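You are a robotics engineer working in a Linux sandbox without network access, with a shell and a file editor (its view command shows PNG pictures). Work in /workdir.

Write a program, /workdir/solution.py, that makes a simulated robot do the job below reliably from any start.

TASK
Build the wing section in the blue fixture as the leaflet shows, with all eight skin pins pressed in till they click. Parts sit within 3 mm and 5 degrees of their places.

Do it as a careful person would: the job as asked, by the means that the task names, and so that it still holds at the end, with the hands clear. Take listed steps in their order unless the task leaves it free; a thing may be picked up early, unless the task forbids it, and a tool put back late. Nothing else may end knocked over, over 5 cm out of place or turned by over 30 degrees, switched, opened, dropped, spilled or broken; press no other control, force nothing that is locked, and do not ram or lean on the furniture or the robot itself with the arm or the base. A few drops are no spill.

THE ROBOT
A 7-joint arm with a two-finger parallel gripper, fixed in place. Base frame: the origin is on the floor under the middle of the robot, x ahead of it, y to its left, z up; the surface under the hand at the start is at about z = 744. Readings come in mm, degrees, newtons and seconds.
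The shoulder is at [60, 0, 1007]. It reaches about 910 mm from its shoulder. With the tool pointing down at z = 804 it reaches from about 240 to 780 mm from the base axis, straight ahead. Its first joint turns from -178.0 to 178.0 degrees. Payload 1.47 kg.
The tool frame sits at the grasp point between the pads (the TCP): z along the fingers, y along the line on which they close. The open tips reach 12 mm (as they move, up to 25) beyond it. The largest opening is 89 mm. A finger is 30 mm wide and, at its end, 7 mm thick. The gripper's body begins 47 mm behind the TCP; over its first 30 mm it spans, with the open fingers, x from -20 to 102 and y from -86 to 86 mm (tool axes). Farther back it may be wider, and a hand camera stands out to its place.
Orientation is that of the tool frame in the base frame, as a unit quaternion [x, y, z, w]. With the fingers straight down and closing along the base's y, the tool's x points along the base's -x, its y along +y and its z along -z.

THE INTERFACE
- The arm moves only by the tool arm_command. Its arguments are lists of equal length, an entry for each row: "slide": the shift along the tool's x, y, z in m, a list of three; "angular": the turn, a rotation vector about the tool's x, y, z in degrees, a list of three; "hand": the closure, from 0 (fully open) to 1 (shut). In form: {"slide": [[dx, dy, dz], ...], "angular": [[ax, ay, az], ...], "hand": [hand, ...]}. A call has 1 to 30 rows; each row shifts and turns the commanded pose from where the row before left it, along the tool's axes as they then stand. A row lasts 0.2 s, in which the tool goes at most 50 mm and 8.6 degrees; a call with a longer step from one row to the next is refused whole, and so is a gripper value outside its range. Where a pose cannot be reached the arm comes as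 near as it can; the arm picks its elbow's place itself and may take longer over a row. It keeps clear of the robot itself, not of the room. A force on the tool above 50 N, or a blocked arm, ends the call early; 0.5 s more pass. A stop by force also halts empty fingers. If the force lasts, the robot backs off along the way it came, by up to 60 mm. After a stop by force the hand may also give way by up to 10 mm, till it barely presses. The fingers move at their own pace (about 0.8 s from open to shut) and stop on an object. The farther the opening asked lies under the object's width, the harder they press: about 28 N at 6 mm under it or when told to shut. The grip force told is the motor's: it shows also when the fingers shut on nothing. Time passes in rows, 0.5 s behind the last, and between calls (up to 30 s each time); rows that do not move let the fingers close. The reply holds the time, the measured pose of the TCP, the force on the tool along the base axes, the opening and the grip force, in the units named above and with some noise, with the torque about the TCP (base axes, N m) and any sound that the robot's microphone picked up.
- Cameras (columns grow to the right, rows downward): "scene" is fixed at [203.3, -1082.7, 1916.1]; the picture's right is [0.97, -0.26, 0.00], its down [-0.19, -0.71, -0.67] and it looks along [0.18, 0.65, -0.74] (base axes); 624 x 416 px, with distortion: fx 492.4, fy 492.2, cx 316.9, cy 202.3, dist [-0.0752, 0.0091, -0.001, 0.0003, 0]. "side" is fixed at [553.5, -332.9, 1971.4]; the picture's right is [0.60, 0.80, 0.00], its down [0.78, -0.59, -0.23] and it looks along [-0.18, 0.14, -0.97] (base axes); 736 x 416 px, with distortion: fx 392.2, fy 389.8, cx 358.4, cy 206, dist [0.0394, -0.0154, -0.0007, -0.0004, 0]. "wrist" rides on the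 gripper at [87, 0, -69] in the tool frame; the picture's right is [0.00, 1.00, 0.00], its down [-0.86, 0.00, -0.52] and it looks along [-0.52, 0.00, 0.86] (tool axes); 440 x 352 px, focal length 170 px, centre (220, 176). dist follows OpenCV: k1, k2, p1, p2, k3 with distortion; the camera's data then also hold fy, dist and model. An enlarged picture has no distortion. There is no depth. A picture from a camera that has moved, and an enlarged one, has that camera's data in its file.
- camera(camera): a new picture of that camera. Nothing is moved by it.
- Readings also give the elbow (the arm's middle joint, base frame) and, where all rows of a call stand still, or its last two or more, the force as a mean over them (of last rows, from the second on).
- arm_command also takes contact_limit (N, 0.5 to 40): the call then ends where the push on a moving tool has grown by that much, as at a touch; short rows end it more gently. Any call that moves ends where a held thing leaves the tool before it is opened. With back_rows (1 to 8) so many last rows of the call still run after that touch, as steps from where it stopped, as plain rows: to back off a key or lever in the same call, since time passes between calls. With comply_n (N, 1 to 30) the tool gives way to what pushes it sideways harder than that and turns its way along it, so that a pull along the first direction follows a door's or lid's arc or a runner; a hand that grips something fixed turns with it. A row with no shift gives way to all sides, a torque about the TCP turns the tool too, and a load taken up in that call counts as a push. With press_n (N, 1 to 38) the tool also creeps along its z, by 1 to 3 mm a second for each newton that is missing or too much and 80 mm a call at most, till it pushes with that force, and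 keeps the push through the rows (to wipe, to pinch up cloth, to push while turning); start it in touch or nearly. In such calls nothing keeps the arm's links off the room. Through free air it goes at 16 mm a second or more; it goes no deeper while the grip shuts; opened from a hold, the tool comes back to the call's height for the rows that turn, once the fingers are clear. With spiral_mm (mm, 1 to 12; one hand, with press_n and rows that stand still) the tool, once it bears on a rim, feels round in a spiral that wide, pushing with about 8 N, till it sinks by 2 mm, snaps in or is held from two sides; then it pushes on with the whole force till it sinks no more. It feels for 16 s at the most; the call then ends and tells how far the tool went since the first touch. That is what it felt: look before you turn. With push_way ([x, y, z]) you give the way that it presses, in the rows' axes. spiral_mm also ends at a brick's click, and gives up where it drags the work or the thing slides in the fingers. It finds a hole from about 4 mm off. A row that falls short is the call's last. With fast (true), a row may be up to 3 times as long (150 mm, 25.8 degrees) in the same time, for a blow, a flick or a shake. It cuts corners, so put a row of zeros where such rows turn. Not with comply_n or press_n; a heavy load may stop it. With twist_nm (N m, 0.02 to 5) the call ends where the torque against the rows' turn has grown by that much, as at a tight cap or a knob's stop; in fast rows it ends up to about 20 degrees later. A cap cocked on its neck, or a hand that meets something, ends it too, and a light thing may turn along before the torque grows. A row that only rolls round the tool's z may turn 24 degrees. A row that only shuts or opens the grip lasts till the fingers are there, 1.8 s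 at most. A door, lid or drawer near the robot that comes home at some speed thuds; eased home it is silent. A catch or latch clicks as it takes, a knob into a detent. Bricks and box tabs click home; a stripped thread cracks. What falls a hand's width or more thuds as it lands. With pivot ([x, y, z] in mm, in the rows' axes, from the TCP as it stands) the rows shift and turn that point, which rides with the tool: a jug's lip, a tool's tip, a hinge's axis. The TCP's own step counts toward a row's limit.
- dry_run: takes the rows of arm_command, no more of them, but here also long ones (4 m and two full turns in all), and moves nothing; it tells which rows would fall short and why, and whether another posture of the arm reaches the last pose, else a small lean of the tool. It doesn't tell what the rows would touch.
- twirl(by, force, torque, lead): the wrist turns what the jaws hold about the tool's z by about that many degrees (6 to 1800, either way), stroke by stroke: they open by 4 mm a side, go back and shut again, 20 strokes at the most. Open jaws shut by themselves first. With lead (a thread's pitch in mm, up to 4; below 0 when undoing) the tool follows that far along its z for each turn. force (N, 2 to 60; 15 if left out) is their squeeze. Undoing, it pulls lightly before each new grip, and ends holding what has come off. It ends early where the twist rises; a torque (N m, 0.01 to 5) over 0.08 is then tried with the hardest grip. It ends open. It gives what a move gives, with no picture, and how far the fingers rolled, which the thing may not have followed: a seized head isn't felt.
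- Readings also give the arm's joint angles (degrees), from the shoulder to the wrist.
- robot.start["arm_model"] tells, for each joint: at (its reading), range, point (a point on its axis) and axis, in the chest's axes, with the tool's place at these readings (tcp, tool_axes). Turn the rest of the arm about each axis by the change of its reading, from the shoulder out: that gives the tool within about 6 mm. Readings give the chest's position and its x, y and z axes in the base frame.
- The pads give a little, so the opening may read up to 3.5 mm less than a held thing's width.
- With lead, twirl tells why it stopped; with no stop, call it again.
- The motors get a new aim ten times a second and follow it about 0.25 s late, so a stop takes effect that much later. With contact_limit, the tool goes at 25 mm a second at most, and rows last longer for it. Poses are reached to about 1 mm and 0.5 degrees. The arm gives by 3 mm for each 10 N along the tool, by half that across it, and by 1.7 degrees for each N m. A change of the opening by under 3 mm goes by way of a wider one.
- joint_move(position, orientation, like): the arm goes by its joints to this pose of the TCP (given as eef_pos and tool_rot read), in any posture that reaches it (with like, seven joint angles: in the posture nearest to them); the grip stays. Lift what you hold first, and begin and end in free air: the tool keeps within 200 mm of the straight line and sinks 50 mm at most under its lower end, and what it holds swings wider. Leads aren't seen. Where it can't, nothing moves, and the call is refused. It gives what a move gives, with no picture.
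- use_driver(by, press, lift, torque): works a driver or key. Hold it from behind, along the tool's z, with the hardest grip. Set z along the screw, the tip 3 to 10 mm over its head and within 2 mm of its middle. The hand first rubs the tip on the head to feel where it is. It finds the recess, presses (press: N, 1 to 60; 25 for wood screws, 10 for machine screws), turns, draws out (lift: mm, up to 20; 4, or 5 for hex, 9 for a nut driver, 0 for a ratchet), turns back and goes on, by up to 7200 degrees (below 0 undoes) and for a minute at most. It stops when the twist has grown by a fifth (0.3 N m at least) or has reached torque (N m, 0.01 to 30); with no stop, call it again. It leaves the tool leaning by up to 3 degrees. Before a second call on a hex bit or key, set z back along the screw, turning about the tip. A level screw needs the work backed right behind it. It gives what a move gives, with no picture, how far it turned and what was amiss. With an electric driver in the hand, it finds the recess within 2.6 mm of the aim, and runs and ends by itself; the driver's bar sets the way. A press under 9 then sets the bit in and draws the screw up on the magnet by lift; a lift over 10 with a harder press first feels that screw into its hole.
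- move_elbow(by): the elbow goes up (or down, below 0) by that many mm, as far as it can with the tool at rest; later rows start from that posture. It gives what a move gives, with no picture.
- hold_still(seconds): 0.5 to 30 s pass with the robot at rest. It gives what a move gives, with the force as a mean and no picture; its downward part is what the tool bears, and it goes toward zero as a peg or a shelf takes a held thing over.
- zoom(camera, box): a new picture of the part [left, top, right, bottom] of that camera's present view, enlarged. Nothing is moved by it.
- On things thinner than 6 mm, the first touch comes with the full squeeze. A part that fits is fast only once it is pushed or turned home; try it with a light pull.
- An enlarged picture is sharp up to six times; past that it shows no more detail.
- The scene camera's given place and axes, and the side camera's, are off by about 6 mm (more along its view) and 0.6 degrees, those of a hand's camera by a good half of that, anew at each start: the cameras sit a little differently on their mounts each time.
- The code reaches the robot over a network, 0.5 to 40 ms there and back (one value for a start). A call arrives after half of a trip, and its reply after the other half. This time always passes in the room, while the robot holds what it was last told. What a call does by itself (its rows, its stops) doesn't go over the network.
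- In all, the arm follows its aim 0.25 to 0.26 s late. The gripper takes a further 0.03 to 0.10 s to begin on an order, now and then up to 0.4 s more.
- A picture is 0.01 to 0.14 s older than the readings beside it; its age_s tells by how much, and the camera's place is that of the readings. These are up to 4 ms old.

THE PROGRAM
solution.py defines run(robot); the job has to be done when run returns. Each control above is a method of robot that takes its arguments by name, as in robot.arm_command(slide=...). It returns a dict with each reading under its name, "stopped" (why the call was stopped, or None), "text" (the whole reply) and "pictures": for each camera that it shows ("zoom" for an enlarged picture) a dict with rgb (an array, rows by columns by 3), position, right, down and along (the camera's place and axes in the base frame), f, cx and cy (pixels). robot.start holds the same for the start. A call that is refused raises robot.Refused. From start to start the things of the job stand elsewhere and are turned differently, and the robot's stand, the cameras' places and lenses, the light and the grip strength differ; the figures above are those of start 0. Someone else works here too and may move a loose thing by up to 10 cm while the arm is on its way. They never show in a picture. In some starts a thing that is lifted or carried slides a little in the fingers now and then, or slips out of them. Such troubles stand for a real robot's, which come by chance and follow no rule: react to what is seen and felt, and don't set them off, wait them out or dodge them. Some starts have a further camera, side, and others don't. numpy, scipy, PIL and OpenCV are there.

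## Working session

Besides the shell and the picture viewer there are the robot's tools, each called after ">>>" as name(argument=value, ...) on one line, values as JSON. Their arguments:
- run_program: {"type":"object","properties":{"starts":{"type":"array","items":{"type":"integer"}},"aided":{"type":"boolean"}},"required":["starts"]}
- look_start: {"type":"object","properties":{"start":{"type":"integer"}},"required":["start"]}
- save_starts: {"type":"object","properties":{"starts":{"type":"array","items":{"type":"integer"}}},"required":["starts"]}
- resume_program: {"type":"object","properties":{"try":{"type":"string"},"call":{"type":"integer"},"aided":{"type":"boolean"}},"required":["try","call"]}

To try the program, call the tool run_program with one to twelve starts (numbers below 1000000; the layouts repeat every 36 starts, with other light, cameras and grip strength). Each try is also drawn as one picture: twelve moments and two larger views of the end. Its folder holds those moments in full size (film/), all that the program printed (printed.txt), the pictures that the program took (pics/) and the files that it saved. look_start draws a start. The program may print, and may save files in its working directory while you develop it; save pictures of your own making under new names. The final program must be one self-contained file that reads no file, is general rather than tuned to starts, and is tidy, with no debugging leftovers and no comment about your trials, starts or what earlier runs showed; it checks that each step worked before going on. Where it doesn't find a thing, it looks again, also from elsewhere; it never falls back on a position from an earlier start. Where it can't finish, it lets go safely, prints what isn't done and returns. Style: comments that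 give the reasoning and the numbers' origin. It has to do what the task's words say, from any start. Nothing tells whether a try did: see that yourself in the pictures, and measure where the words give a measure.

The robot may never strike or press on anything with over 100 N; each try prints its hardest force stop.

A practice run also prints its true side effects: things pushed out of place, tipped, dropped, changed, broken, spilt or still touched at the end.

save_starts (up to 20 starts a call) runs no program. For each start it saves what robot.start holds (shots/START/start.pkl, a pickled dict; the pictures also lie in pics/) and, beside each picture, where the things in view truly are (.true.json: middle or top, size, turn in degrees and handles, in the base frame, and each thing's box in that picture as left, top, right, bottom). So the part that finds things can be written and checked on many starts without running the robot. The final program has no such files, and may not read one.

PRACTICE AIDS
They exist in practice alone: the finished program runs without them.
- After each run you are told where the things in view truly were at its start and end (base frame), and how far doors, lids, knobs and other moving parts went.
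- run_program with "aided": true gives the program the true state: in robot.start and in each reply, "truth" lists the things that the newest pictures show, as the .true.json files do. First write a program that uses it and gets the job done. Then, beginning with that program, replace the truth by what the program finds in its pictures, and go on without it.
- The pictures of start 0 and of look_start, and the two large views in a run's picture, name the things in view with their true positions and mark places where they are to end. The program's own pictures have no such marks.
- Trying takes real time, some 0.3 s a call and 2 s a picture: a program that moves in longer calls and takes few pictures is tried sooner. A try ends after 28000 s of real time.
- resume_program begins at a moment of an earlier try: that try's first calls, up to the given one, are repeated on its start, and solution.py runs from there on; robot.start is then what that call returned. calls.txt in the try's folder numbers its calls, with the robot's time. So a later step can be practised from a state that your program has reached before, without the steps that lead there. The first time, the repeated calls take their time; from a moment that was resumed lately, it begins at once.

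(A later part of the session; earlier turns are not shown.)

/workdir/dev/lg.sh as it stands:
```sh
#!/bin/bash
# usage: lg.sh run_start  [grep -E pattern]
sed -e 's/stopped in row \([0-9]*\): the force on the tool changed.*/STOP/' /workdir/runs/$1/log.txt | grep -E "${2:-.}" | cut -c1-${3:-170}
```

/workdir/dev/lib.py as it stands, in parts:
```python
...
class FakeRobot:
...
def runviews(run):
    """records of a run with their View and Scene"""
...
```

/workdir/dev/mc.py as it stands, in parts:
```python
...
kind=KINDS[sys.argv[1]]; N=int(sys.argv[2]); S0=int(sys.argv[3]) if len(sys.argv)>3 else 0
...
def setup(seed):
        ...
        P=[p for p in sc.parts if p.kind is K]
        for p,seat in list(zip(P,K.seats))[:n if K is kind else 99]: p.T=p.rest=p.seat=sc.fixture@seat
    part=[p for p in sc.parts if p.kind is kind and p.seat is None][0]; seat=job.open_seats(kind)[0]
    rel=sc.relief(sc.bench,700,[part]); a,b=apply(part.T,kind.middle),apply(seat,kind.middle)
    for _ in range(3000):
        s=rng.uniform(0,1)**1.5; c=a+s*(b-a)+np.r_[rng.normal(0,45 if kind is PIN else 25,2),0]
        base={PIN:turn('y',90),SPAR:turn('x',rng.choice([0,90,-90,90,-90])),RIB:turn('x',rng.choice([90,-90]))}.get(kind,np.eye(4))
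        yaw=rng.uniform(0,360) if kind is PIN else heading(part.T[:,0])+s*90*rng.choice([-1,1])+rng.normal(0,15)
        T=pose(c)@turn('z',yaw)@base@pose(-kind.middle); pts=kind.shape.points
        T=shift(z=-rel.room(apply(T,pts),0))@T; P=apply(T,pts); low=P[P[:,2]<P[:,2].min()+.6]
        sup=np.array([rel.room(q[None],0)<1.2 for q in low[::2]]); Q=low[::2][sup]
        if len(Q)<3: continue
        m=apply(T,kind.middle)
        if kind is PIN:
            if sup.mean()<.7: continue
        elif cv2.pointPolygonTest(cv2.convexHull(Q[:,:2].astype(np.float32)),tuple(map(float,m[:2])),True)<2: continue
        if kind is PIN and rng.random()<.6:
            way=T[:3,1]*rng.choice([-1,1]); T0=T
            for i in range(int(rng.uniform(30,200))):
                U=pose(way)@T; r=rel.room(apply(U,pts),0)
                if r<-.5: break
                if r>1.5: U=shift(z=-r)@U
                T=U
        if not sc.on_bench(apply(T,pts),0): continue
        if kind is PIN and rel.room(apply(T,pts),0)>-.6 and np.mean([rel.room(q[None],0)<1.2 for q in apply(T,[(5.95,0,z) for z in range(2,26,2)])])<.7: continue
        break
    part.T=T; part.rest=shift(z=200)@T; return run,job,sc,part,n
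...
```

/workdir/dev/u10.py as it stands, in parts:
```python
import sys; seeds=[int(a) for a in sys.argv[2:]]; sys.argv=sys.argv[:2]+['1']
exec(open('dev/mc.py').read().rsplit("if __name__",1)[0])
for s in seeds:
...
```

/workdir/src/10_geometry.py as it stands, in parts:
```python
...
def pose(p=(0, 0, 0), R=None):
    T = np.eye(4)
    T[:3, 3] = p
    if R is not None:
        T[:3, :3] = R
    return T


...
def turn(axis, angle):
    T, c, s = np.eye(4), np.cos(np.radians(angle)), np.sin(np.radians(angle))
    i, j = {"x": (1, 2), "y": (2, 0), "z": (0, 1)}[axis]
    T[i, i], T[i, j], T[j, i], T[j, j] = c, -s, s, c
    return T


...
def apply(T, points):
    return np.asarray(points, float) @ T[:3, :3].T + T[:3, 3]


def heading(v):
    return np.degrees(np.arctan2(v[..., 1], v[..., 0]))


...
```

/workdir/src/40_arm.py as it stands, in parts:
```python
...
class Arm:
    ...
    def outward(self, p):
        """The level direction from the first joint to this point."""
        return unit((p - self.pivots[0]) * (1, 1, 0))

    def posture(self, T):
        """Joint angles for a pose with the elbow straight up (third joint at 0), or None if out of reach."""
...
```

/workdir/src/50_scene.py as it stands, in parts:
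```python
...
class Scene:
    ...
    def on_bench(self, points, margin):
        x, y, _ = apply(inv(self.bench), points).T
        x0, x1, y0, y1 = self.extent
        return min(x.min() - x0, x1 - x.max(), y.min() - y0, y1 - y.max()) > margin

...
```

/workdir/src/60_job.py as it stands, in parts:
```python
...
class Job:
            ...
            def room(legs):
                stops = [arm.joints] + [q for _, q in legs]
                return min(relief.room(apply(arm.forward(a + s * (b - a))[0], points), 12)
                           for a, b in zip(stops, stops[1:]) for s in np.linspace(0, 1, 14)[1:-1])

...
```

View /workdir/pics/mc_rib.png

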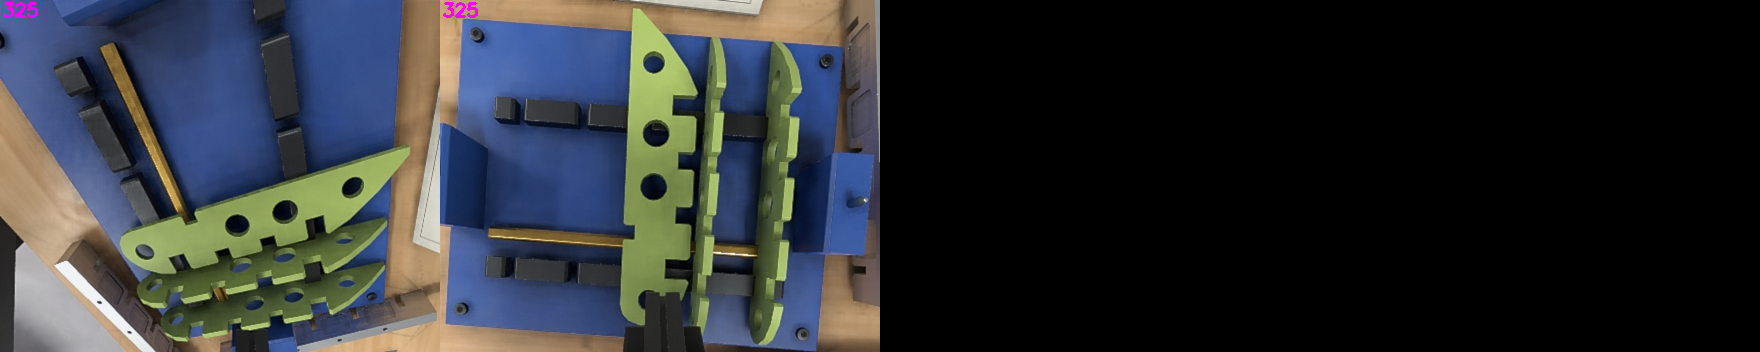

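```bash
cd /workdir; export OMP_NUM_THREADS=1 OPENBLAS_NUM_THREADS=1; cat dev/nat.py | head -30; for r in runs/0{12,13,19,27}_*; do [ -f $r/log.txt ] || continue; grep -q DROP $r/log.txt && continue; grep -E "SETBACK (the .* slipped|stopped on the way: the held)|^[0-9.]+ hunt" $r/log.txt | awk -v r=${r#runs/} '/SETBACK/{s=1;next} s&&/hunt/{print r,$0; s=0}' | cut -c1-100; done; cat dev/x_rib.py dev/x_ribs.py
```

```text
import glob,re,sys
for f in sorted(glob.glob('runs/0[1-9]*/log.txt')):
    if f[5:8]<sys.argv[1]: continue
    L=[l.rstrip() for l in open(f)]; tg=None; drop=False; out=[]; n=0; kind=None
    for i,l in enumerate(L):
        w=l.split()
        if w[1] in('plan','ASIDE','STAND'): kind=w[2]
        if w[1]=='grasped': tg=float(w[0]); drop=False; n+=1
        if w[1]=='DROP': drop=True
        if w[1]=='SETBACK' and not drop and ('slipped' in l or 'left the tool' in l):
            h=next((x.split() for x in L[i:] if x.split()[1]=='hunt'),None)
            out.append('%s+%.1f%s'%(kind,float(w[0])-tg,' ['+' '.join(str(round(float(a))) for a in h[3:6])+']' if h else ''))
    if out: print(f.split('/')[1],n,'grasps:',', '.join(out))
019_start181 291.3 hunt spar 54.26 -172.94 -12. -0. 0. 1  0.87
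019_start182 113.1 hunt rib 0.26 -95.54 0.46 0. -0. 1  0.87
019_start182 235.6 hunt rib 0.24 48.06 0.05 0. -0. 1  0.85
019_start182 693.9 hunt pin 32.17 -216.31 -6.05 0.88 -0.48 -0. 0.76
019_start184 712.8 hunt pin -67.98 -244.76 -6.05 -0.84 0.54 -0. 0.76
019_start187 256.1 hunt spar 8.05 -227.64 -12. 0. -0. 1  0.87
019_start187 667.7 hunt pin 63.97 -437.2 -6.05 1. 0.07 -0. 0.76
019_start188 315.6 hunt spar 272.4 -360.68 -4.95 0.81 -0.58 0. 0.82
019_start190 252.8 hunt spar -25.27 -206. -4.95 -0.01 -1. -0. 0.87
019_start190 449.1 hunt spar 150.53 -90.73 -12. 0. 0. 1  0.88
019_start190 599.1 hunt stringer 53.03 364.06 0.82 -0.01 0.11 0.99 0.90
019_start190 968.6 hunt pin 80.36 -193.76 -6.05 0.88 -0.48 0. 0.79
027_start300 65.8 hunt rib 48.05 -24.43 15.92 0.69 -0.73 -0. 0.86
027_start303 342.3 hunt pin -37.89 -67.91 58.95 -0.6 0.8 0. 0.81
027_start305 138.8 hunt rib 10.01 82.01 15.28 0.71 -0.7 0. 0.89
027_start324 482.0 hunt pin -11.94 -220.67 -6.05 0.03 1. 0. 0.77
027_start324 523.7 hunt pin -160.24 -183.09 -6.05 0.95 -0.33 0. 0.80
027_start325 114.9 hunt rib 7.53 11.4 15.05 0.73 -0.69 0.01 0.90
DROP.update(kinds=['rib'], p=0.4, most=2)
DROP.update(last='rib')
```

```bash
cd /workdir; export OMP_NUM_THREADS=1 OPENBLAS_NUM_THREADS=1; python3 dev/nat.py 011; dev/lg.sh 027_start303 "." 200 | awk '$1>300 && $1<680' | grep -v -E "blob|  flat|route|glide" | cut -c1-150 | head -120
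```

```text
011_start17 5 grasps: rib+2.6 [1 300 13]
012_start41 90 grasps: rib+1.5 [-8 307 12], rib+3.7 [-1 292 13]
012_start44 9 grasps: rib+39.9 [6 0 6]
013_start48 9 grasps: rib+5.1 [21 -25 16]
013_start49 13 grasps: rib+5.6 [-20 24 15], rib+2.5 [-9 265 -4], rib+4.0 [-5 265 -4]
013_start55 14 grasps: rib+2.6 [21 95 9], rib+4.3 [29 72 15], spar+2.9 [118 -115 14], spar+2.9 [60 -168 24]
013_start80 13 grasps: rib+3.8 [-8 295 13], spar+4.2 [320 -410 -12]
014_start108 20 grasps: stringer+3.0 [-50 382 -6], pin+7.3 [157 -227 -6]
014_start112 11 grasps: rib+5.7 [26 15 15]
015_start144 12 grasps: spar+2.9 [18 -217 -12]
015_start146 13 grasps: spar+5.1 [-28 124 41]
016_start152 9 grasps: rib+3.3 [-7 333 -4]
016_start157 10 grasps: rib+3.3 [-5 299 -3], spar+3.6 [3 366 -5]
016_start158 5 grasps: rib+3.1 [-5 192 21]
017_start112 21 grasps: skin+3.9 [-28 -351 -12]
017_start144 20 grasps: rib+5.6 [6 152 -9], rib+8.0 [0 96 0]
017_start152 21 grasps: pin+9.1 [106 -186 -6], pin+10.3 [20 -179 -6]
017_start157 21 grasps: rib+6.6 [1 -95 9], pin+8.0 [2 -214 -6]
017_start48 20 grasps: pin+7.9 [59 -192 -6]
017_start49 23 grasps: stringer+6.4 [-32 400 -6], skin+3.8 [23 -344 -12], skin+4.0 [22 -344 -12], pin+7.5 [-31 -196 -6]
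017_start55 20 grasps: pin+5.8 [-39 -392 -6]
017_start80 18 grasps: rib+8.5 [0 -48 0]
018_start157 5 grasps: rib+10.3 [-1 96 -1]
018_start55 6 grasps: rib+9.7 [2 -95 8]
019_start181 19 grasps: spar+3.7 [54 -173 -12]
019_start182 20 grasps: rib+9.6 [0 -96 0], rib+8.8 [0 48 0], pin+8.6 [32 -216 -6]
019_start184 22 grasps: pin+6.3 [-109 -313 -6], pin+5.0 [-68 -245 -6]
019_start187 21 grasps: spar+3.9 [8 -228 -12], pin+10.1 [64 -437 -6]
019_start188 7 grasps: spar+7.5 [272 -361 -5]
019_start190 25 grasps: spar+4.3 [-25 -206 -5], spar+2.3 [151 -91 -12], stringer+6.3 [53 364 1], pin+7.5 [80 -194 -6]
020_start188 22 grasps: rib+4.6 [54 67 15], rib+2.5 [-5 232 12]
020_start192 19 grasps: stringer+2.4 [-32 471 -4]
020_start193 19 grasps: rib+4.7 [1 -95 8], stringer+2.5 [-48 467 -6], pin+4.4 [-57 -368 -6]
020_start194 22 grasps: rib+2.3 [-7 231 -4]
020_start197 26 grasps: spar+2.5 [18 -201 -5], spar+2.5 [0 -234 -12], pin+4.3 [-38 -397 -6]
020_start198 23 grasps: pin+4.3 [115 -308 -6], pin+14.4 [18 -37 59], pin+4.1 [4 -41 59]
027_start300 19 grasps: rib+4.1 [48 -24 16]
027_start303 21 grasps: pin+7.7 [-38 -68 59]
027_start305 20 grasps: rib+3.7 [10 82 15]
027_start324 21 grasps: pin+5.6 [-12 -221 -6], pin+7.4 [-160 -183 -6]
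027_start325 3 grasps: rib+4.6 [8 11 15]
301.9 seated pin 0.38 0.5 0.11 0.21 0.54 -0. 0.80
301.9 plan pin 89. -457. 9  grip 0. 0. 30  z -0. -0. -1  w 12 roll 0 slant 0 open 26 cost 0.01
306.4 hover pin 1.17 0.33 -0.02 0.48 0.17 0. 0.83
311.5 grasped 11.70 0.1 0.2 -0.1 -0.08 0. -0.09 -0. 0.04 -0. 
311.5 hold -0.18 0.12 -0.18 -0. 0.03 -0. 0.59
319.2 SETBACK the pin slipped out of the fingers
342.3 hunt pin -37.89 -67.91 58.95 -0.6 0.8 0. 0.81
342.3 plan pin -38. -68. 59  grip -21. -0. 31  z 0.5 0. -0.9 w 12 roll 0 slant 60 open 26 cost 9.73
347.8 hover pin -0.06 -0.15 -0.3 0.18 0.04 -0. 0.79
354.2 grasped 11.60 -0.2 -0.3 -0.6 -1.29 -0. 0.9 0. 0.16 -0. 
354.2 hold 0.38 0.14 0.11 -0.05 0.17 0.02 0.64
358.6 REFUSED 370.79 76.94 902.03 
364.9 hold 0.03 -0.07 0.23 -0.09 -0.07 0.05 0.62
365.9  TEXT "out of reach, approached as far as the arm can: row 1 row 1: the arm would meet the robot's body; short by 7.0 mm and 0.0 degrees " 
366.8  TEXT "out of reach, approached as far as the arm can: row 2 row 2: the arm would meet the robot's body; short by 4.0 mm and 0.0 degrees " 
366.8 hold -0.09 0.01 0.09 -0.05 -0.05 0.03 0.62
366.8 in 0, 0 0.72 -0.35 61.69 -0. -0.23 -0.02 short 0 0. -0.2 -0.9 False
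368.5 hold 0.03 0.02 -0.02 -0.06 0.1 0.03 0.61
371.1  TEXT "out of reach, approached as far as the arm can: row 6 row 6: the arm would meet the robot's body; short by 4.0 mm and 0.0 degrees " 
371.1 hold -0.09 0.02 0.07 -0.05 -0.01 0.02 0.64
371.1 in 0, 0 0.37 -0.38 68.45 0.12 -0.14 -0.01 short 0 0.4 -0.7 0.1 False
372.8 hold 0.08 -0. -0.07 -0.04 0.17 0.02 0.61
375.6 hold -0.05 0. -0.01 -0.02 0.06 0.01 0.61
375.6 in 1.5, 0 1.74 -0.96 71.87 0.19 0.09 -0.01 short 0 -0.6 -0.3 0.6 False
377.3 hold 0.02 -0.02 0.01 0.02 0.1 -0.01 0.59
380.1 hold -0.09 0.03 0.02 -0.02 0.07 0.01 0.65
380.1 in -1.5, 0 -0.82 -0.01 70.86 0.04 -0.11 0.07 short 0 -0.1 0. 0.1 False
381.8 hold 0.02 -0.02 0.01 0.01 0.09 -0. 0.61
384.6 hold -0.11 -0.03 0.04 0.01 -0.03 -0. 0.59
384.6 in 0, 1.5 1.66 0.74 70.66 0.03 -0.05 0.07 short 0 -0.2 -0.1 0.2 False
386.3 hold 0.04 0.01 -0.01 0.01 0.13 -0.01 0.63
389.1 hold -0.14 0. 0.09 0. -0.05 -0. 0.63
389.1 in 0, -1.5 1.17 -1.86 70.72 0.01 0.04 0.07 short 0 -0.1 -0.1 -0.3 False
390.8 hold 0.06 0.03 -0.02 -0.03 0.1 0.02 0.60
390.8 SETBACK the pin won't go into its place
391.9  TEXT "out of reach, approached as far as the arm can: row 2 row 2: the arm would meet the robot's body; short by 23.0 mm and 0.0 degrees " 
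395.1 hold -0.13 -0.02 0.02 0.01 -0.02 -0.01 0.67
398.0 hold 0.07 -0.07 -0.27 -0.04 0.13 0.02 0.65
398.0 in 0, 0 -0.87 -0.09 0.28 0.05 -0.06 -0.16 short 1.50 -0.3 -0.4 0.7 False
399.5 hold 0.04 0.06 -0.03 0.04 0.07 -0.03 0.70
401.9 hold 0.04 -0.06 -0.11 -0.03 -0.02 0.02 0.65
401.9 in 0, 0 -1.62 -0.4 0.85 0.02 0.18 0.21 short 1.73 -0.2 -0.1 0.4 False
403.4 hold 0.02 0.07 0.06 0.04 0.03 -0.03 0.69
405.9 hold 0.01 -0.07 -0.06 -0.03 -0.05 0.02 0.63
405.9 in 1.5, 0 -2.12 -0.52 -0.06 -0.04 0.12 0.12 short 3.31 -0.1 0.1 -0.4 False
407.2 hold 0.01 0.07 0.04 0.04 0.01 -0.03 0.69
409.8 hold 0.01 -0.07 -0.09 -0.03 -0.02 0.02 0.65
409.8 in -1.5, 0 -1.69 -0.2 0.27 0. 0.16 0.21 short 0.34 -0.2 1.1 -0.6 False
411.3 hold 0.03 0.07 0.03 0.03 0.01 -0.02 0.69
413.7 hold -0.01 -0.07 -0.05 -0.03 -0.03 0.02 0.65
413.7 in 0, 1.5 -1.82 1.48 0.03 0. 0.14 0.22 short 1.91 -0.3 0.3 -0.9 False
415.2 hold 0.02 0.07 0.05 0.03 0.01 -0.02 0.69
417.6 hold 0. -0.07 -0.06 -0.03 -0.02 0.02 0.64
417.6 in 0, -1.5 -0.95 -1.59 0.14 0. 0.12 0.22 short 1.93 -0.4 0.3 -0.4 False
419.1 hold 0.01 0.07 0.06 0.03 -0.02 -0.03 0.69
446.8 hunt pin -35.85 -68. 59.16 -0.6 0.8 0. 0.80
446.8 plan pin -36. -68. 59  grip -21. -0. 31  z 0.5 0. -0.9 w 12 roll 0 slant 60 open 26 cost 12.70
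452.3 hover pin -0.02 -0.01 0.22 -0.08 0.03 -0. 0.80
458.2 grasped 11.80 -1. -2.3 4.6 -1.52 0. 0.48 -0. -0.14 0. 
458.2 hold -0.18 -0.19 -0.47 0.05 0.11 -0.02 0.61
462.6 REFUSED 370.61 77.23 901.74 
469.0 hold 0.01 0.2 0.17 0.05 0.01 -0.04 0.63
470.0  TEXT "out of reach, approached as far as the arm can: row 1 row 1: the arm would meet the robot's body; short by 10.0 mm and 0.0 degrees " 
470.9  TEXT "out of reach, approached as far as the arm can: row 2 row 2: the arm would meet the robot's body; short by 3.0 mm and 0.0 degrees " 
470.9 hold -0.06 0.02 0.03 0.08 -0.01 -0.05 0.65
470.9 in 0, 0 0.5 -0.11 63.65 -0.06 -0.12 -0.04 short 0 -0.9 -1.3 0.6 False
472.6 hold 0.1 0.03 -0.05 0.01 0.12 -0.01 0.63
475.7 hold -0.08 -0.02 0.07 0.03 -0.08 -0.02 0.68
475.7 in 0, 0 -0.42 -0.22 65.42 -0.11 -0.08 -0.04 short 0 0. 0.3 0.2 False
477.4 hold 0.13 0.02 -0.1 -0.01 0.13 0.01 0.62
480.5 hold -0.09 -0.01 0.08 0.01 -0.1 -0. 0.66
480.5 in 1.5, 0 1.43 -0.12 63.91 -0.07 -0.05 -0.15 short 0 -0.2 0. 0.1 False
482.2 hold 0.13 0.03 -0.1 -0.04 0.12 0.02 0.62
484.9  TEXT "out of reach, approached as far as the arm can: row 6 row 6: the arm would meet the robot's body; short by 4.0 mm and 0.0 degrees " 
484.9 hold -0.13 -0.02 0.05 -0.02 -0.05 0.01 0.65
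484.9 in -1.5, 0 -2.41 0.6 71.14 -0. 0.02 -0.15 short 0 -0.4 -1. -0.5 False
486.6 hold 0.04 0.01 0. -0.04 0.05 0.02 0.57
489.4 hold -0.06 0.01 0.03 -0.02 -0.03 0.01 0.63
489.4 in 0, 1.5 -0.98 2.33 71.12 0.07 0.04 -0.15 short 0 0.4 0. -0.7 False
491.1 hold 0.13 -0.03 -0.09 0.01 0.1 -0. 0.63
494.0 hold -0.13 0.01 0.08 -0.02 -0.11 0.01 0.63
494.0 in 0, -1.5 -0.38 -0.63 70.63 -0.06 0.03 -0.07 short 0 0.6 0.2 -0.1 False
495.7 hold 0.12 0.01 -0.05 -0.02 0.06 0.01 0.60
495.7 SETBACK the pin won't go into its place
496.8  TEXT "out of reach, approached as far as the arm can: row 2 row 2: the arm would meet the robot's body; short by 16.0 mm and 0.0 degrees " 
499.9 hold -0.2 0.01 0.01 -0.08 -0.02 0.04 0.68
502.7 hold 0.03 -0. -0.22 -0.03 0.17 0.01 0.67
502.7 in 0, 0 -2.19 -0.75 0.22 -0.12 0.02 0.03 short 1.72 0. -0.4 0.4 False
504.2 hold 0.03 0.02 0. -0.05 0.11 0.02 0.68
506.6 hold -0.01 -0.04 -0.1 -0.03 0.1 0.02 0.69
506.6 in 0, 0 -2.02 -0.2 -0.82 -0.04 0.23 0.03 short 1.87 -0.5 0.1 0.1 False
508.2 hold 0. 0.03 -0.02 0. 0.1 -0. 0.70
510.6 hold -0.03 -0.03 -0.01 -0.03 0.04 0.02 0.67
510.6 in 1.5, 0 -1.55 0.25 -1.23 -0.01 0.37 0.03 short 3.42 -0.2 0.6 0.8 False
511.9 hold -0. 0.03 0.01 0. 0.05 -0.01 0.70
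514.5 hold -0.05 -0.06 0.05 -0.05 -0.04 0.03 0.69
514.5 in -1.5, 0 -2.02 -0.97 -1.32 0.15 -0.1 0.22 short 0.39 0.4 -0.6 -1. False
516.1 hold 0.02 0.05 -0.03 0.01 0.08 -0.01 0.70
518.5 hold -0.01 -0.05 0.01 -0.05 -0.04 0.03 0.69
518.5 in 0, 1.5 -1.95 1.01 -1.46 0.19 -0.05 0.22 short 1.86 0.2 0.4 0.8 False
520.0 hold 0.02 0.06 -0. 0.03 0.08 -0.02 0.70
522.4 hold -0.02 -0.06 -0.01 -0.04 -0.02 0.03 0.69
522.4 in 0, -1.5 -2.77 -2.39 -1.74 0.2 0.01 0.22 short 1.86 -0.7 -0.7 -0.4 False
524.0 hold 0.01 0.05 0. 0.02 0.06 -0.02 0.70
552.3 hunt pin -34.69 -67.77 58.85 -0.6 0.8 -0.01 0.80
552.3 plan pin -35. -68. 59  grip -21. -0. 31  z 0.5 0. -0.9 w 12 roll 0 slant 60 open 26 cost 15.78
558.0 hover pin -0.05 -0.26 0.09 0.19 0.04 -0. 0.82
564.4 grasped 11.50 0.3 0.4 0. -2.06 -0. -0.37 -0. 0.2 0. 
564.4 hold -0.47 0.04 -0.52 -0.02 -0.16 0.01 0.65
576.1 hold -0.11 0.04 0.21 -0.09 -0.15 0.05 0.63
581.3  TEXT 'heard: snap' 
581.3 push 0.91 -0.09 0.62 -0.07 -0.78 -0.12 -0.1 0.5 -0.3 True
582.8 push 0.41 0.24 0.47 -0.26 -0.06 -0.29 -1.3 -1.4 1.4 True
590.6 seated pin -0.08 0.43 0.26 -0.14 1.19 -0. 0.79
590.6 plan pin 17. -457. 9  grip 0. 0. 30  z -0. -0. -1  w 12 roll 0 slant 0 open 26 cost 0.02
595.5 hover pin 1.42 0.19 -0.02 0.47 0.27 -0. 0.83
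600.7 grasped 11.50 -0.2 -0.1 0.2 0.72 -0. -0.29 0. 0.06 -0. 
600.7 hold -0.01 -0.02 0.03 -0.04 -0. 0. 0.60
608.4  scanned -0.88 -0.03 1.49 0.01 -0.25 0. 0.50 0.55
608.4 hold 0.04 0.05 2.13 0.02 0.25 0. 0.55
```

```bash
cd /workdir; export OMP_NUM_THREADS=1 OPENBLAS_NUM_THREADS=1; python3 - <<'EOF'
s=open('dev/mc.py').read()
s=s.replace("""        T=pose(c)@turn('z',yaw)@base@pose(-kind.middle); pts""","""        if SNUG and kind is not PIN: yaw=heading((part.T if kind is RIB or s<.5 else seat)[:,0])+rng.normal(0,2.5)
        T=pose(c)@turn('z',yaw)@base@pose(-kind.middle); pts""")
s=s.replace("""        if not sc.on_bench(apply(T,pts),0): continue""","""        if SNUG and kind is not PIN:
            way=np.cross((0,0,1),T[:3,0])*rng.choice([-1,1]); hit=False
            for i in range(60):
                U=pose(way)@T; r=rel.room(apply(U,pts),0)
                if r<-.5: hit=True; break
                if r>1.5: break
                T=U
            if not hit: continue
            T=pose(-way*rng.uniform(0,5))@T
        if not sc.on_bench(apply(T,pts),0): continue""")
s=s.replace("RUNS=[","SNUG=len(sys.argv)>4\nRUNS=[")
open('dev/mc.py','w').write(s)
EOF
time python3 dev/mc.py rib 200 0 snug 2>&1 | tail -40; cp pics/s1.png pics/mc_rib.png
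cat > dev/u12.py <<'EOF'
exec(open('dev/u7.py').read().rsplit("if __name__",1)[0])
R=runviews('027_start303'); job=Job(FakeRobot(0)); arm=job.arm
print(arm.pivots.round(), arm.wrist_back, arm.wrist_aside)
for r in R:
    if 364<r['t']<380 or 575<r['t']<583:
        T=r['tool']; w=apply(T,(0,0,-arm.wrist_back))-arm.pivots[1]; q=arm.posture(T)
        print(r['t'],T[:3,3].round(),T[:3,2].round(2),T[:3,0].round(2),w.round(),round(w@arm.outward(T[:3,3])),None if q is None else q.round())
EOF
python3 dev/u12.py; grep -h -E "REFUSED|out of reach" runs/0*/log.txt | cut -c1-150 | sed -E 's/^[0-9.]+ +//' | sed -E 's/[0-9.]+/N/g' | sort | uniq -c; grep -l -E "REFUSED|out of reach" runs/0*/log.txt
```

```text
Counter({'seat': 51, 'stand seat': 49, 'aside stand seat': 45, 'aside seat': 34, 'FAIL': 20, 'drag drag drag drag drag stand seat': 1}) time [ 0.  0. 21.]
1 013_start77 [] [ 15. -13.  15.] radius 567
5 014_start113 [] [31. 82. 15.] radius 596
6 013_start72 [] [ -6. -12.  15.] radius 408
12 014_start111 [] [ 23. -58.  15.] radius 426
14 012_start43 [] [15. 79. 15.] radius 484
20 015_start147 [] [-35. -62.  15.] radius 369
28 014_start113 [] [17. 81. 15.] radius 583
41 014_start113 [] [30. 93. 15.] radius 598
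45 015_start148 [] [-18. -17.  15.] radius 533
59 014_start122 [] [ 37. -16.  15.] radius 590
62 013_start72 [] [-2. 34. 15.] radius 402
63 013_start72 [] [-34. -16.  15.] radius 383
74 012_start45 [] [-20.  83.  15.] radius 452
76 014_start109 [] [35. 83. 15.] radius 542
95 013_start72 [] [ 60. -13.  15.] radius 472
101 013_start50 [] [ 4. 81. 15.] radius 556
118 013_start53 [] [-26.  79.  15.] radius 524
120 013_start50 [] [-0. 81. 15.] radius 551
143 015_start148 [] [  1. -11.  15.] radius 553
197 015_start149 [] [11. 81. 15.] radius 577
[[  60.   -0. 1007.]
 [  60.   -0. 1007.]
 [ -14. -132. 1258.]
 [  28. -111. 1281.]
 [ 323.   67. 1350.]
 [ 323.   67. 1350.]
 [ 386.  110. 1253.]] 246.75916188390624 76.00142121271291
364.9 [371.  77. 902.] [ 0.5  -0.   -0.87] [-0.87 -0.   -0.5 ] [188.  77. 109.] 201 [  15.  -45.    0.  176.  -21.   21. -147.]
366.8 [371.  77. 898.] [ 0.5  -0.   -0.87] [-0.87 -0.   -0.5 ] [188.  77. 104.] 201 [  15.  -45.    0.  177.  -22.   20. -147.]
368.5 [371.  76. 923.] [ 0.5  -0.   -0.87] [-0.87 -0.   -0.5 ] [188.  77. 130.] 200 [  16.  -49.    0.  175.  -18.   27. -150.]
371.1 [371.  76. 905.] [ 0.5  -0.   -0.87] [-0.87 -0.   -0.5 ] [188.  77. 112.] 201 [  15.  -46.    0.  176.  -21.   22. -148.]
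372.8 [371.  76. 930.] [ 0.5  -0.   -0.87] [-0.87 -0.   -0.5 ] [188.  76. 137.] 201 [  17.  -51.    0.  174.  -17.   29. -150.]
375.6 [372.  76. 908.] [ 0.5  -0.   -0.87] [-0.87 -0.   -0.5 ] [189.  77. 115.] 202 [  15.  -46.    0.  176.  -20.   23. -148.]
377.3 [373.  77. 933.] [ 0.5  -0.   -0.87] [-0.87 -0.   -0.5 ] [189.  77. 140.] 202 [  17.  -50.    0.  173.  -17.   29. -150.]
576.1 [370.  77. 903.] [ 0.49 -0.   -0.87] [-0.87  0.   -0.49] [189.  78. 110.] 202 [  15.  -46.    0.  176.  -20.   22. -148.]
      3 REFUSED N -N N 
      4 REFUSED N N N 
      8 TEXT "out of reach, approached as far as the arm can: row N row N: the arm would meet the robot's body; short by N mm and N degrees " 
      3 TEXT 'out of reach, approached as far as the arm can: row N row N: the arm is stretched; short by N mm and N degrees ' 
runs/013_start77/log.txt
runs/014_start108/log.txt
runs/014_start120/log.txt
runs/016_start157/log.txt
runs/019_start188/log.txt
runs/020_start193/log.txt
runs/020_start198/log.txt
runs/025_start196/log.txt
runs/027_start303/log.txt
real	0m45.279s
user	1m27.207s
sys	0m1.951s
```

View /workdir/pics/mc_rib.png

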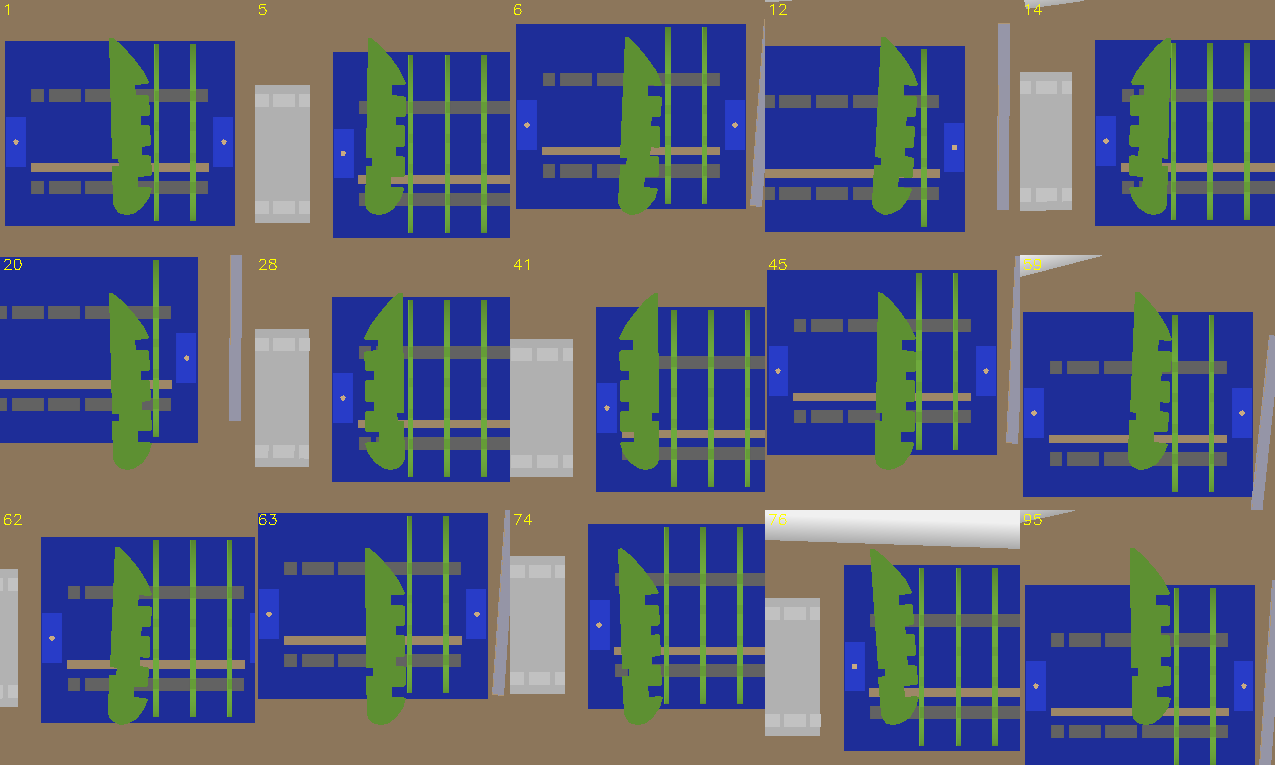

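```bash
cd /workdir; export OMP_NUM_THREADS=1 OPENBLAS_NUM_THREADS=1; grep -E "REFUSED|out of reach" runs/0{13,14,16,19,20,25}*/log.txt | cut -c1-190; cat > dev/u12.py <<'EOF'
exec(open('dev/u7.py').read().rsplit("if __name__",1)[0])
job=Job(FakeRobot(0)); arm=job.arm; print(arm.limits)
out=[]
for f in sorted(glob.glob('runs/0[12]*/views.pkl')):
    run=f.split('/')[1]
    if run<'014': continue
    for r in runviews(run):
        T=r['tool']; w=apply(T,(0,0,-arm.wrist_back))-arm.pivots[1]
        if norm(w)<330:
            q=arm.posture(T)
            if q is not None and q[3]>152: out.append((q[3],run,r['t'],T[:3,3].round(),T[:3,2].round(2),T[:3,0].round(1),q.round()))
out.sort(key=lambda o:-o[0]); print(len(out))
seen=set()
for o in out:
    if (o[1],round(o[0]/3)) in seen: continue
    seen.add((o[1],round(o[0]/3))); print(*o[1:])
    if len(seen)>28: break
EOF
python3 dev/u12.py
```

```text
runs/013_start77/log.txt:984.1  TEXT 'out of reach, approached as far as the arm can: row 3 row 3: the arm is stretched; short by 7.0 mm and 0.0 degrees ' 
runs/014_start108/log.txt:829.4 REFUSED 257.41 -232.01 932.89 
runs/014_start120/log.txt:758.6 REFUSED 379.96 263.27 901.11 
runs/016_start157/log.txt:850.1  TEXT 'out of reach, approached as far as the arm can: row 4 row 4: the arm is stretched; short by 17.0 mm and 0.0 degrees ' 
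runs/019_start188/log.txt:335.6  TEXT 'out of reach, approached as far as the arm can: row 4 row 4: the arm is stretched; short by 11.0 mm and 0.0 degrees ' 
runs/020_start193/log.txt:498.8 REFUSED 417.47 176.28 900.09 
runs/020_start198/log.txt:707.0 REFUSED 401.6 -66.4 952.25 
runs/025_start196/log.txt:388.4 REFUSED 406.05 -38.13 900. 
[[-175.  175.]
 [-116.  118.]
 [-175.  175.]
 [  -3.  181.]
 [-175.  175.]
 [ -95.  178.]
 [-175.  175.]]
516
027_start303 340.3 [379. -47. 898.] [ 0.49 -0.08 -0.87] [ 0.9 -0.1  0.5] [ -8. -45.   0. 178.  -0.  17.   0.]
016_start155 853.4 [311. 215. 883.] [ 0.38  0.33 -0.86] [0.7 0.6 0.5] [ 41. -38.   0. 178.   0.  10.  -0.]
019_start182 232.7 [365.  79. 912.] [ 0.48  0.13 -0.87] [0.8 0.2 0.5] [ 14. -51.   0. 178.   0.  23.  -0.]
016_start162 734.0 [ 343. -187.  833.] [ 0.42 -0.28 -0.87] [ 0.7 -0.5  0.5] [-34. -19.   0. 178.  -0.  -9.   0.]
025_start226 823.3 [373.  30. 914.] [ 0.5   0.05 -0.87] [0.9 0.1 0.5] [  6. -51.   0. 178.  -0.  24.   0.]
014_start111 295.7 [343. 174. 883.] [ 0.43  0.26 -0.87] [0.7 0.5 0.5] [ 31. -38.   0. 178.  -1.  10.   1.]
015_start144 356.7 [366.  99. 904.] [ 0.47  0.15 -0.87] [0.8 0.3 0.5] [ 18. -46.   0. 178.  -0.  19.   0.]
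020_start196 382.5 [ 320. -221.  833.] [ 0.38 -0.32 -0.87] [ 0.7 -0.6  0.5] [-40. -18.   0. 177.  -0.  -9.   0.]
015_start147 458.2 [342. 158. 904.] [ 0.43  0.25 -0.87] [0.8 0.4 0.5] [ 29. -46.   0. 177.   0.  19.  -1.]
014_start108 834.9 [ 257. -232.  932.] [ 0.32 -0.38 -0.87] [ 0.6 -0.7  0.5] [-50. -58.   0. 177.   0.  31.   0.]
020_start195 374.6 [359.  52. 933.] [ 0.49  0.09 -0.87] [0.9 0.1 0.5] [ 10. -59.   0. 177.  -0.  32.  -0.]
016_start153 946.9 [ 370. -144.  833.] [ 0.45 -0.21 -0.87] [ 0.8 -0.4  0.5] [-25. -18.   0. 177.   1.  -9.  -1.]
014_start114 232.3 [ 370. -128.  882.] [ 0.46 -0.19 -0.87] [ 0.8 -0.3  0.5] [-23. -36.   0. 177.  -1.   9.   1.]
020_start188 63.9 [389.  -3. 902.] [ 0.5  -0.01 -0.86] [ 0.9 -0.   0.5] [ -0. -43.   0. 177.  -1.  16.   1.]
015_start151 229.1 [ 370. -132.  882.] [ 0.46 -0.2  -0.87] [ 0.8 -0.3  0.5] [-23. -35.   0. 177.  -1.   9.   1.]
025_start260 389.6 [345. 104. 941.] [ 0.47  0.17 -0.86] [0.8 0.3 0.5] [ 20. -60.   0. 176.   0.  34.   0.]
015_start145 240.4 [317. 159. 942.] [ 0.43  0.26 -0.87] [0.7 0.5 0.5] [ 32. -61.   0. 176.  -1.  34.   1.]
027_start324 521.5 [ 257. -287.  832.] [ 0.28 -0.41 -0.87] [ 0.5 -0.7  0.5] [-55. -16.   0. 176.   0. -10.  -0.]
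014_start110 661.6 [ 371. -157.  832.] [ 0.44 -0.23 -0.87] [ 0.8 -0.4  0.5] [-27. -16.   0. 176.  -1. -10.   1.]
014_start115 233.1 [ 368. -138.  892.] [ 0.46 -0.21 -0.87] [ 0.8 -0.4  0.5] [-24. -38.   0. 176.  -0.  12.  -0.]
019_start187 253.5 [ 370. -135.  891.] [ 0.46 -0.2  -0.86] [ 0.8 -0.3  0.5] [-23. -37.   0. 176.   0.  11.  -0.]
016_start159 813.6 [363. -84. 933.] [ 0.48 -0.13 -0.87] [ 0.8 -0.2  0.5] [-15. -54.   0. 176.  -0.  29.   0.]
019_start190 250.0 [362. -97. 932.] [ 0.48 -0.15 -0.87] [ 0.8 -0.3  0.5] [-18. -53.   0. 175.  -0.  28.   0.]
017_start49 581.0 [405. -69. 832.] [ 0.49 -0.1  -0.87] [ 0.8 -0.2  0.5] [-12. -15.   0. 175.  -1. -10.   0.]
014_start108 423.2 [304. 242. 882.] [ 0.35  0.35 -0.87] [0.6 0.6 0.5] [ 45. -33.   0. 175.   0.   8.   0.]
016_start154 240.7 [393. -95. 883.] [ 0.48 -0.14 -0.87] [ 0.8 -0.2  0.5] [-16. -33.   0. 175.   0.   8.  -0.]
014_start110 227.2 [ 372. -143.  892.] [ 0.45 -0.21 -0.87] [ 0.8 -0.4  0.5] [-25. -36.   0. 175.   0.  11.  -0.]
015_start144 462.6 [365.  65. 943.] [ 0.49  0.11 -0.87] [0.8 0.2 0.5] [ 12. -57.   0. 175.   0.  32.  -0.]
020_start188 644.6 [ 329. -233.  833.] [ 0.38 -0.33 -0.86] [ 0.7 -0.6  0.5] [-41. -15.   0. 175.   0. -10.  -0.]
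```

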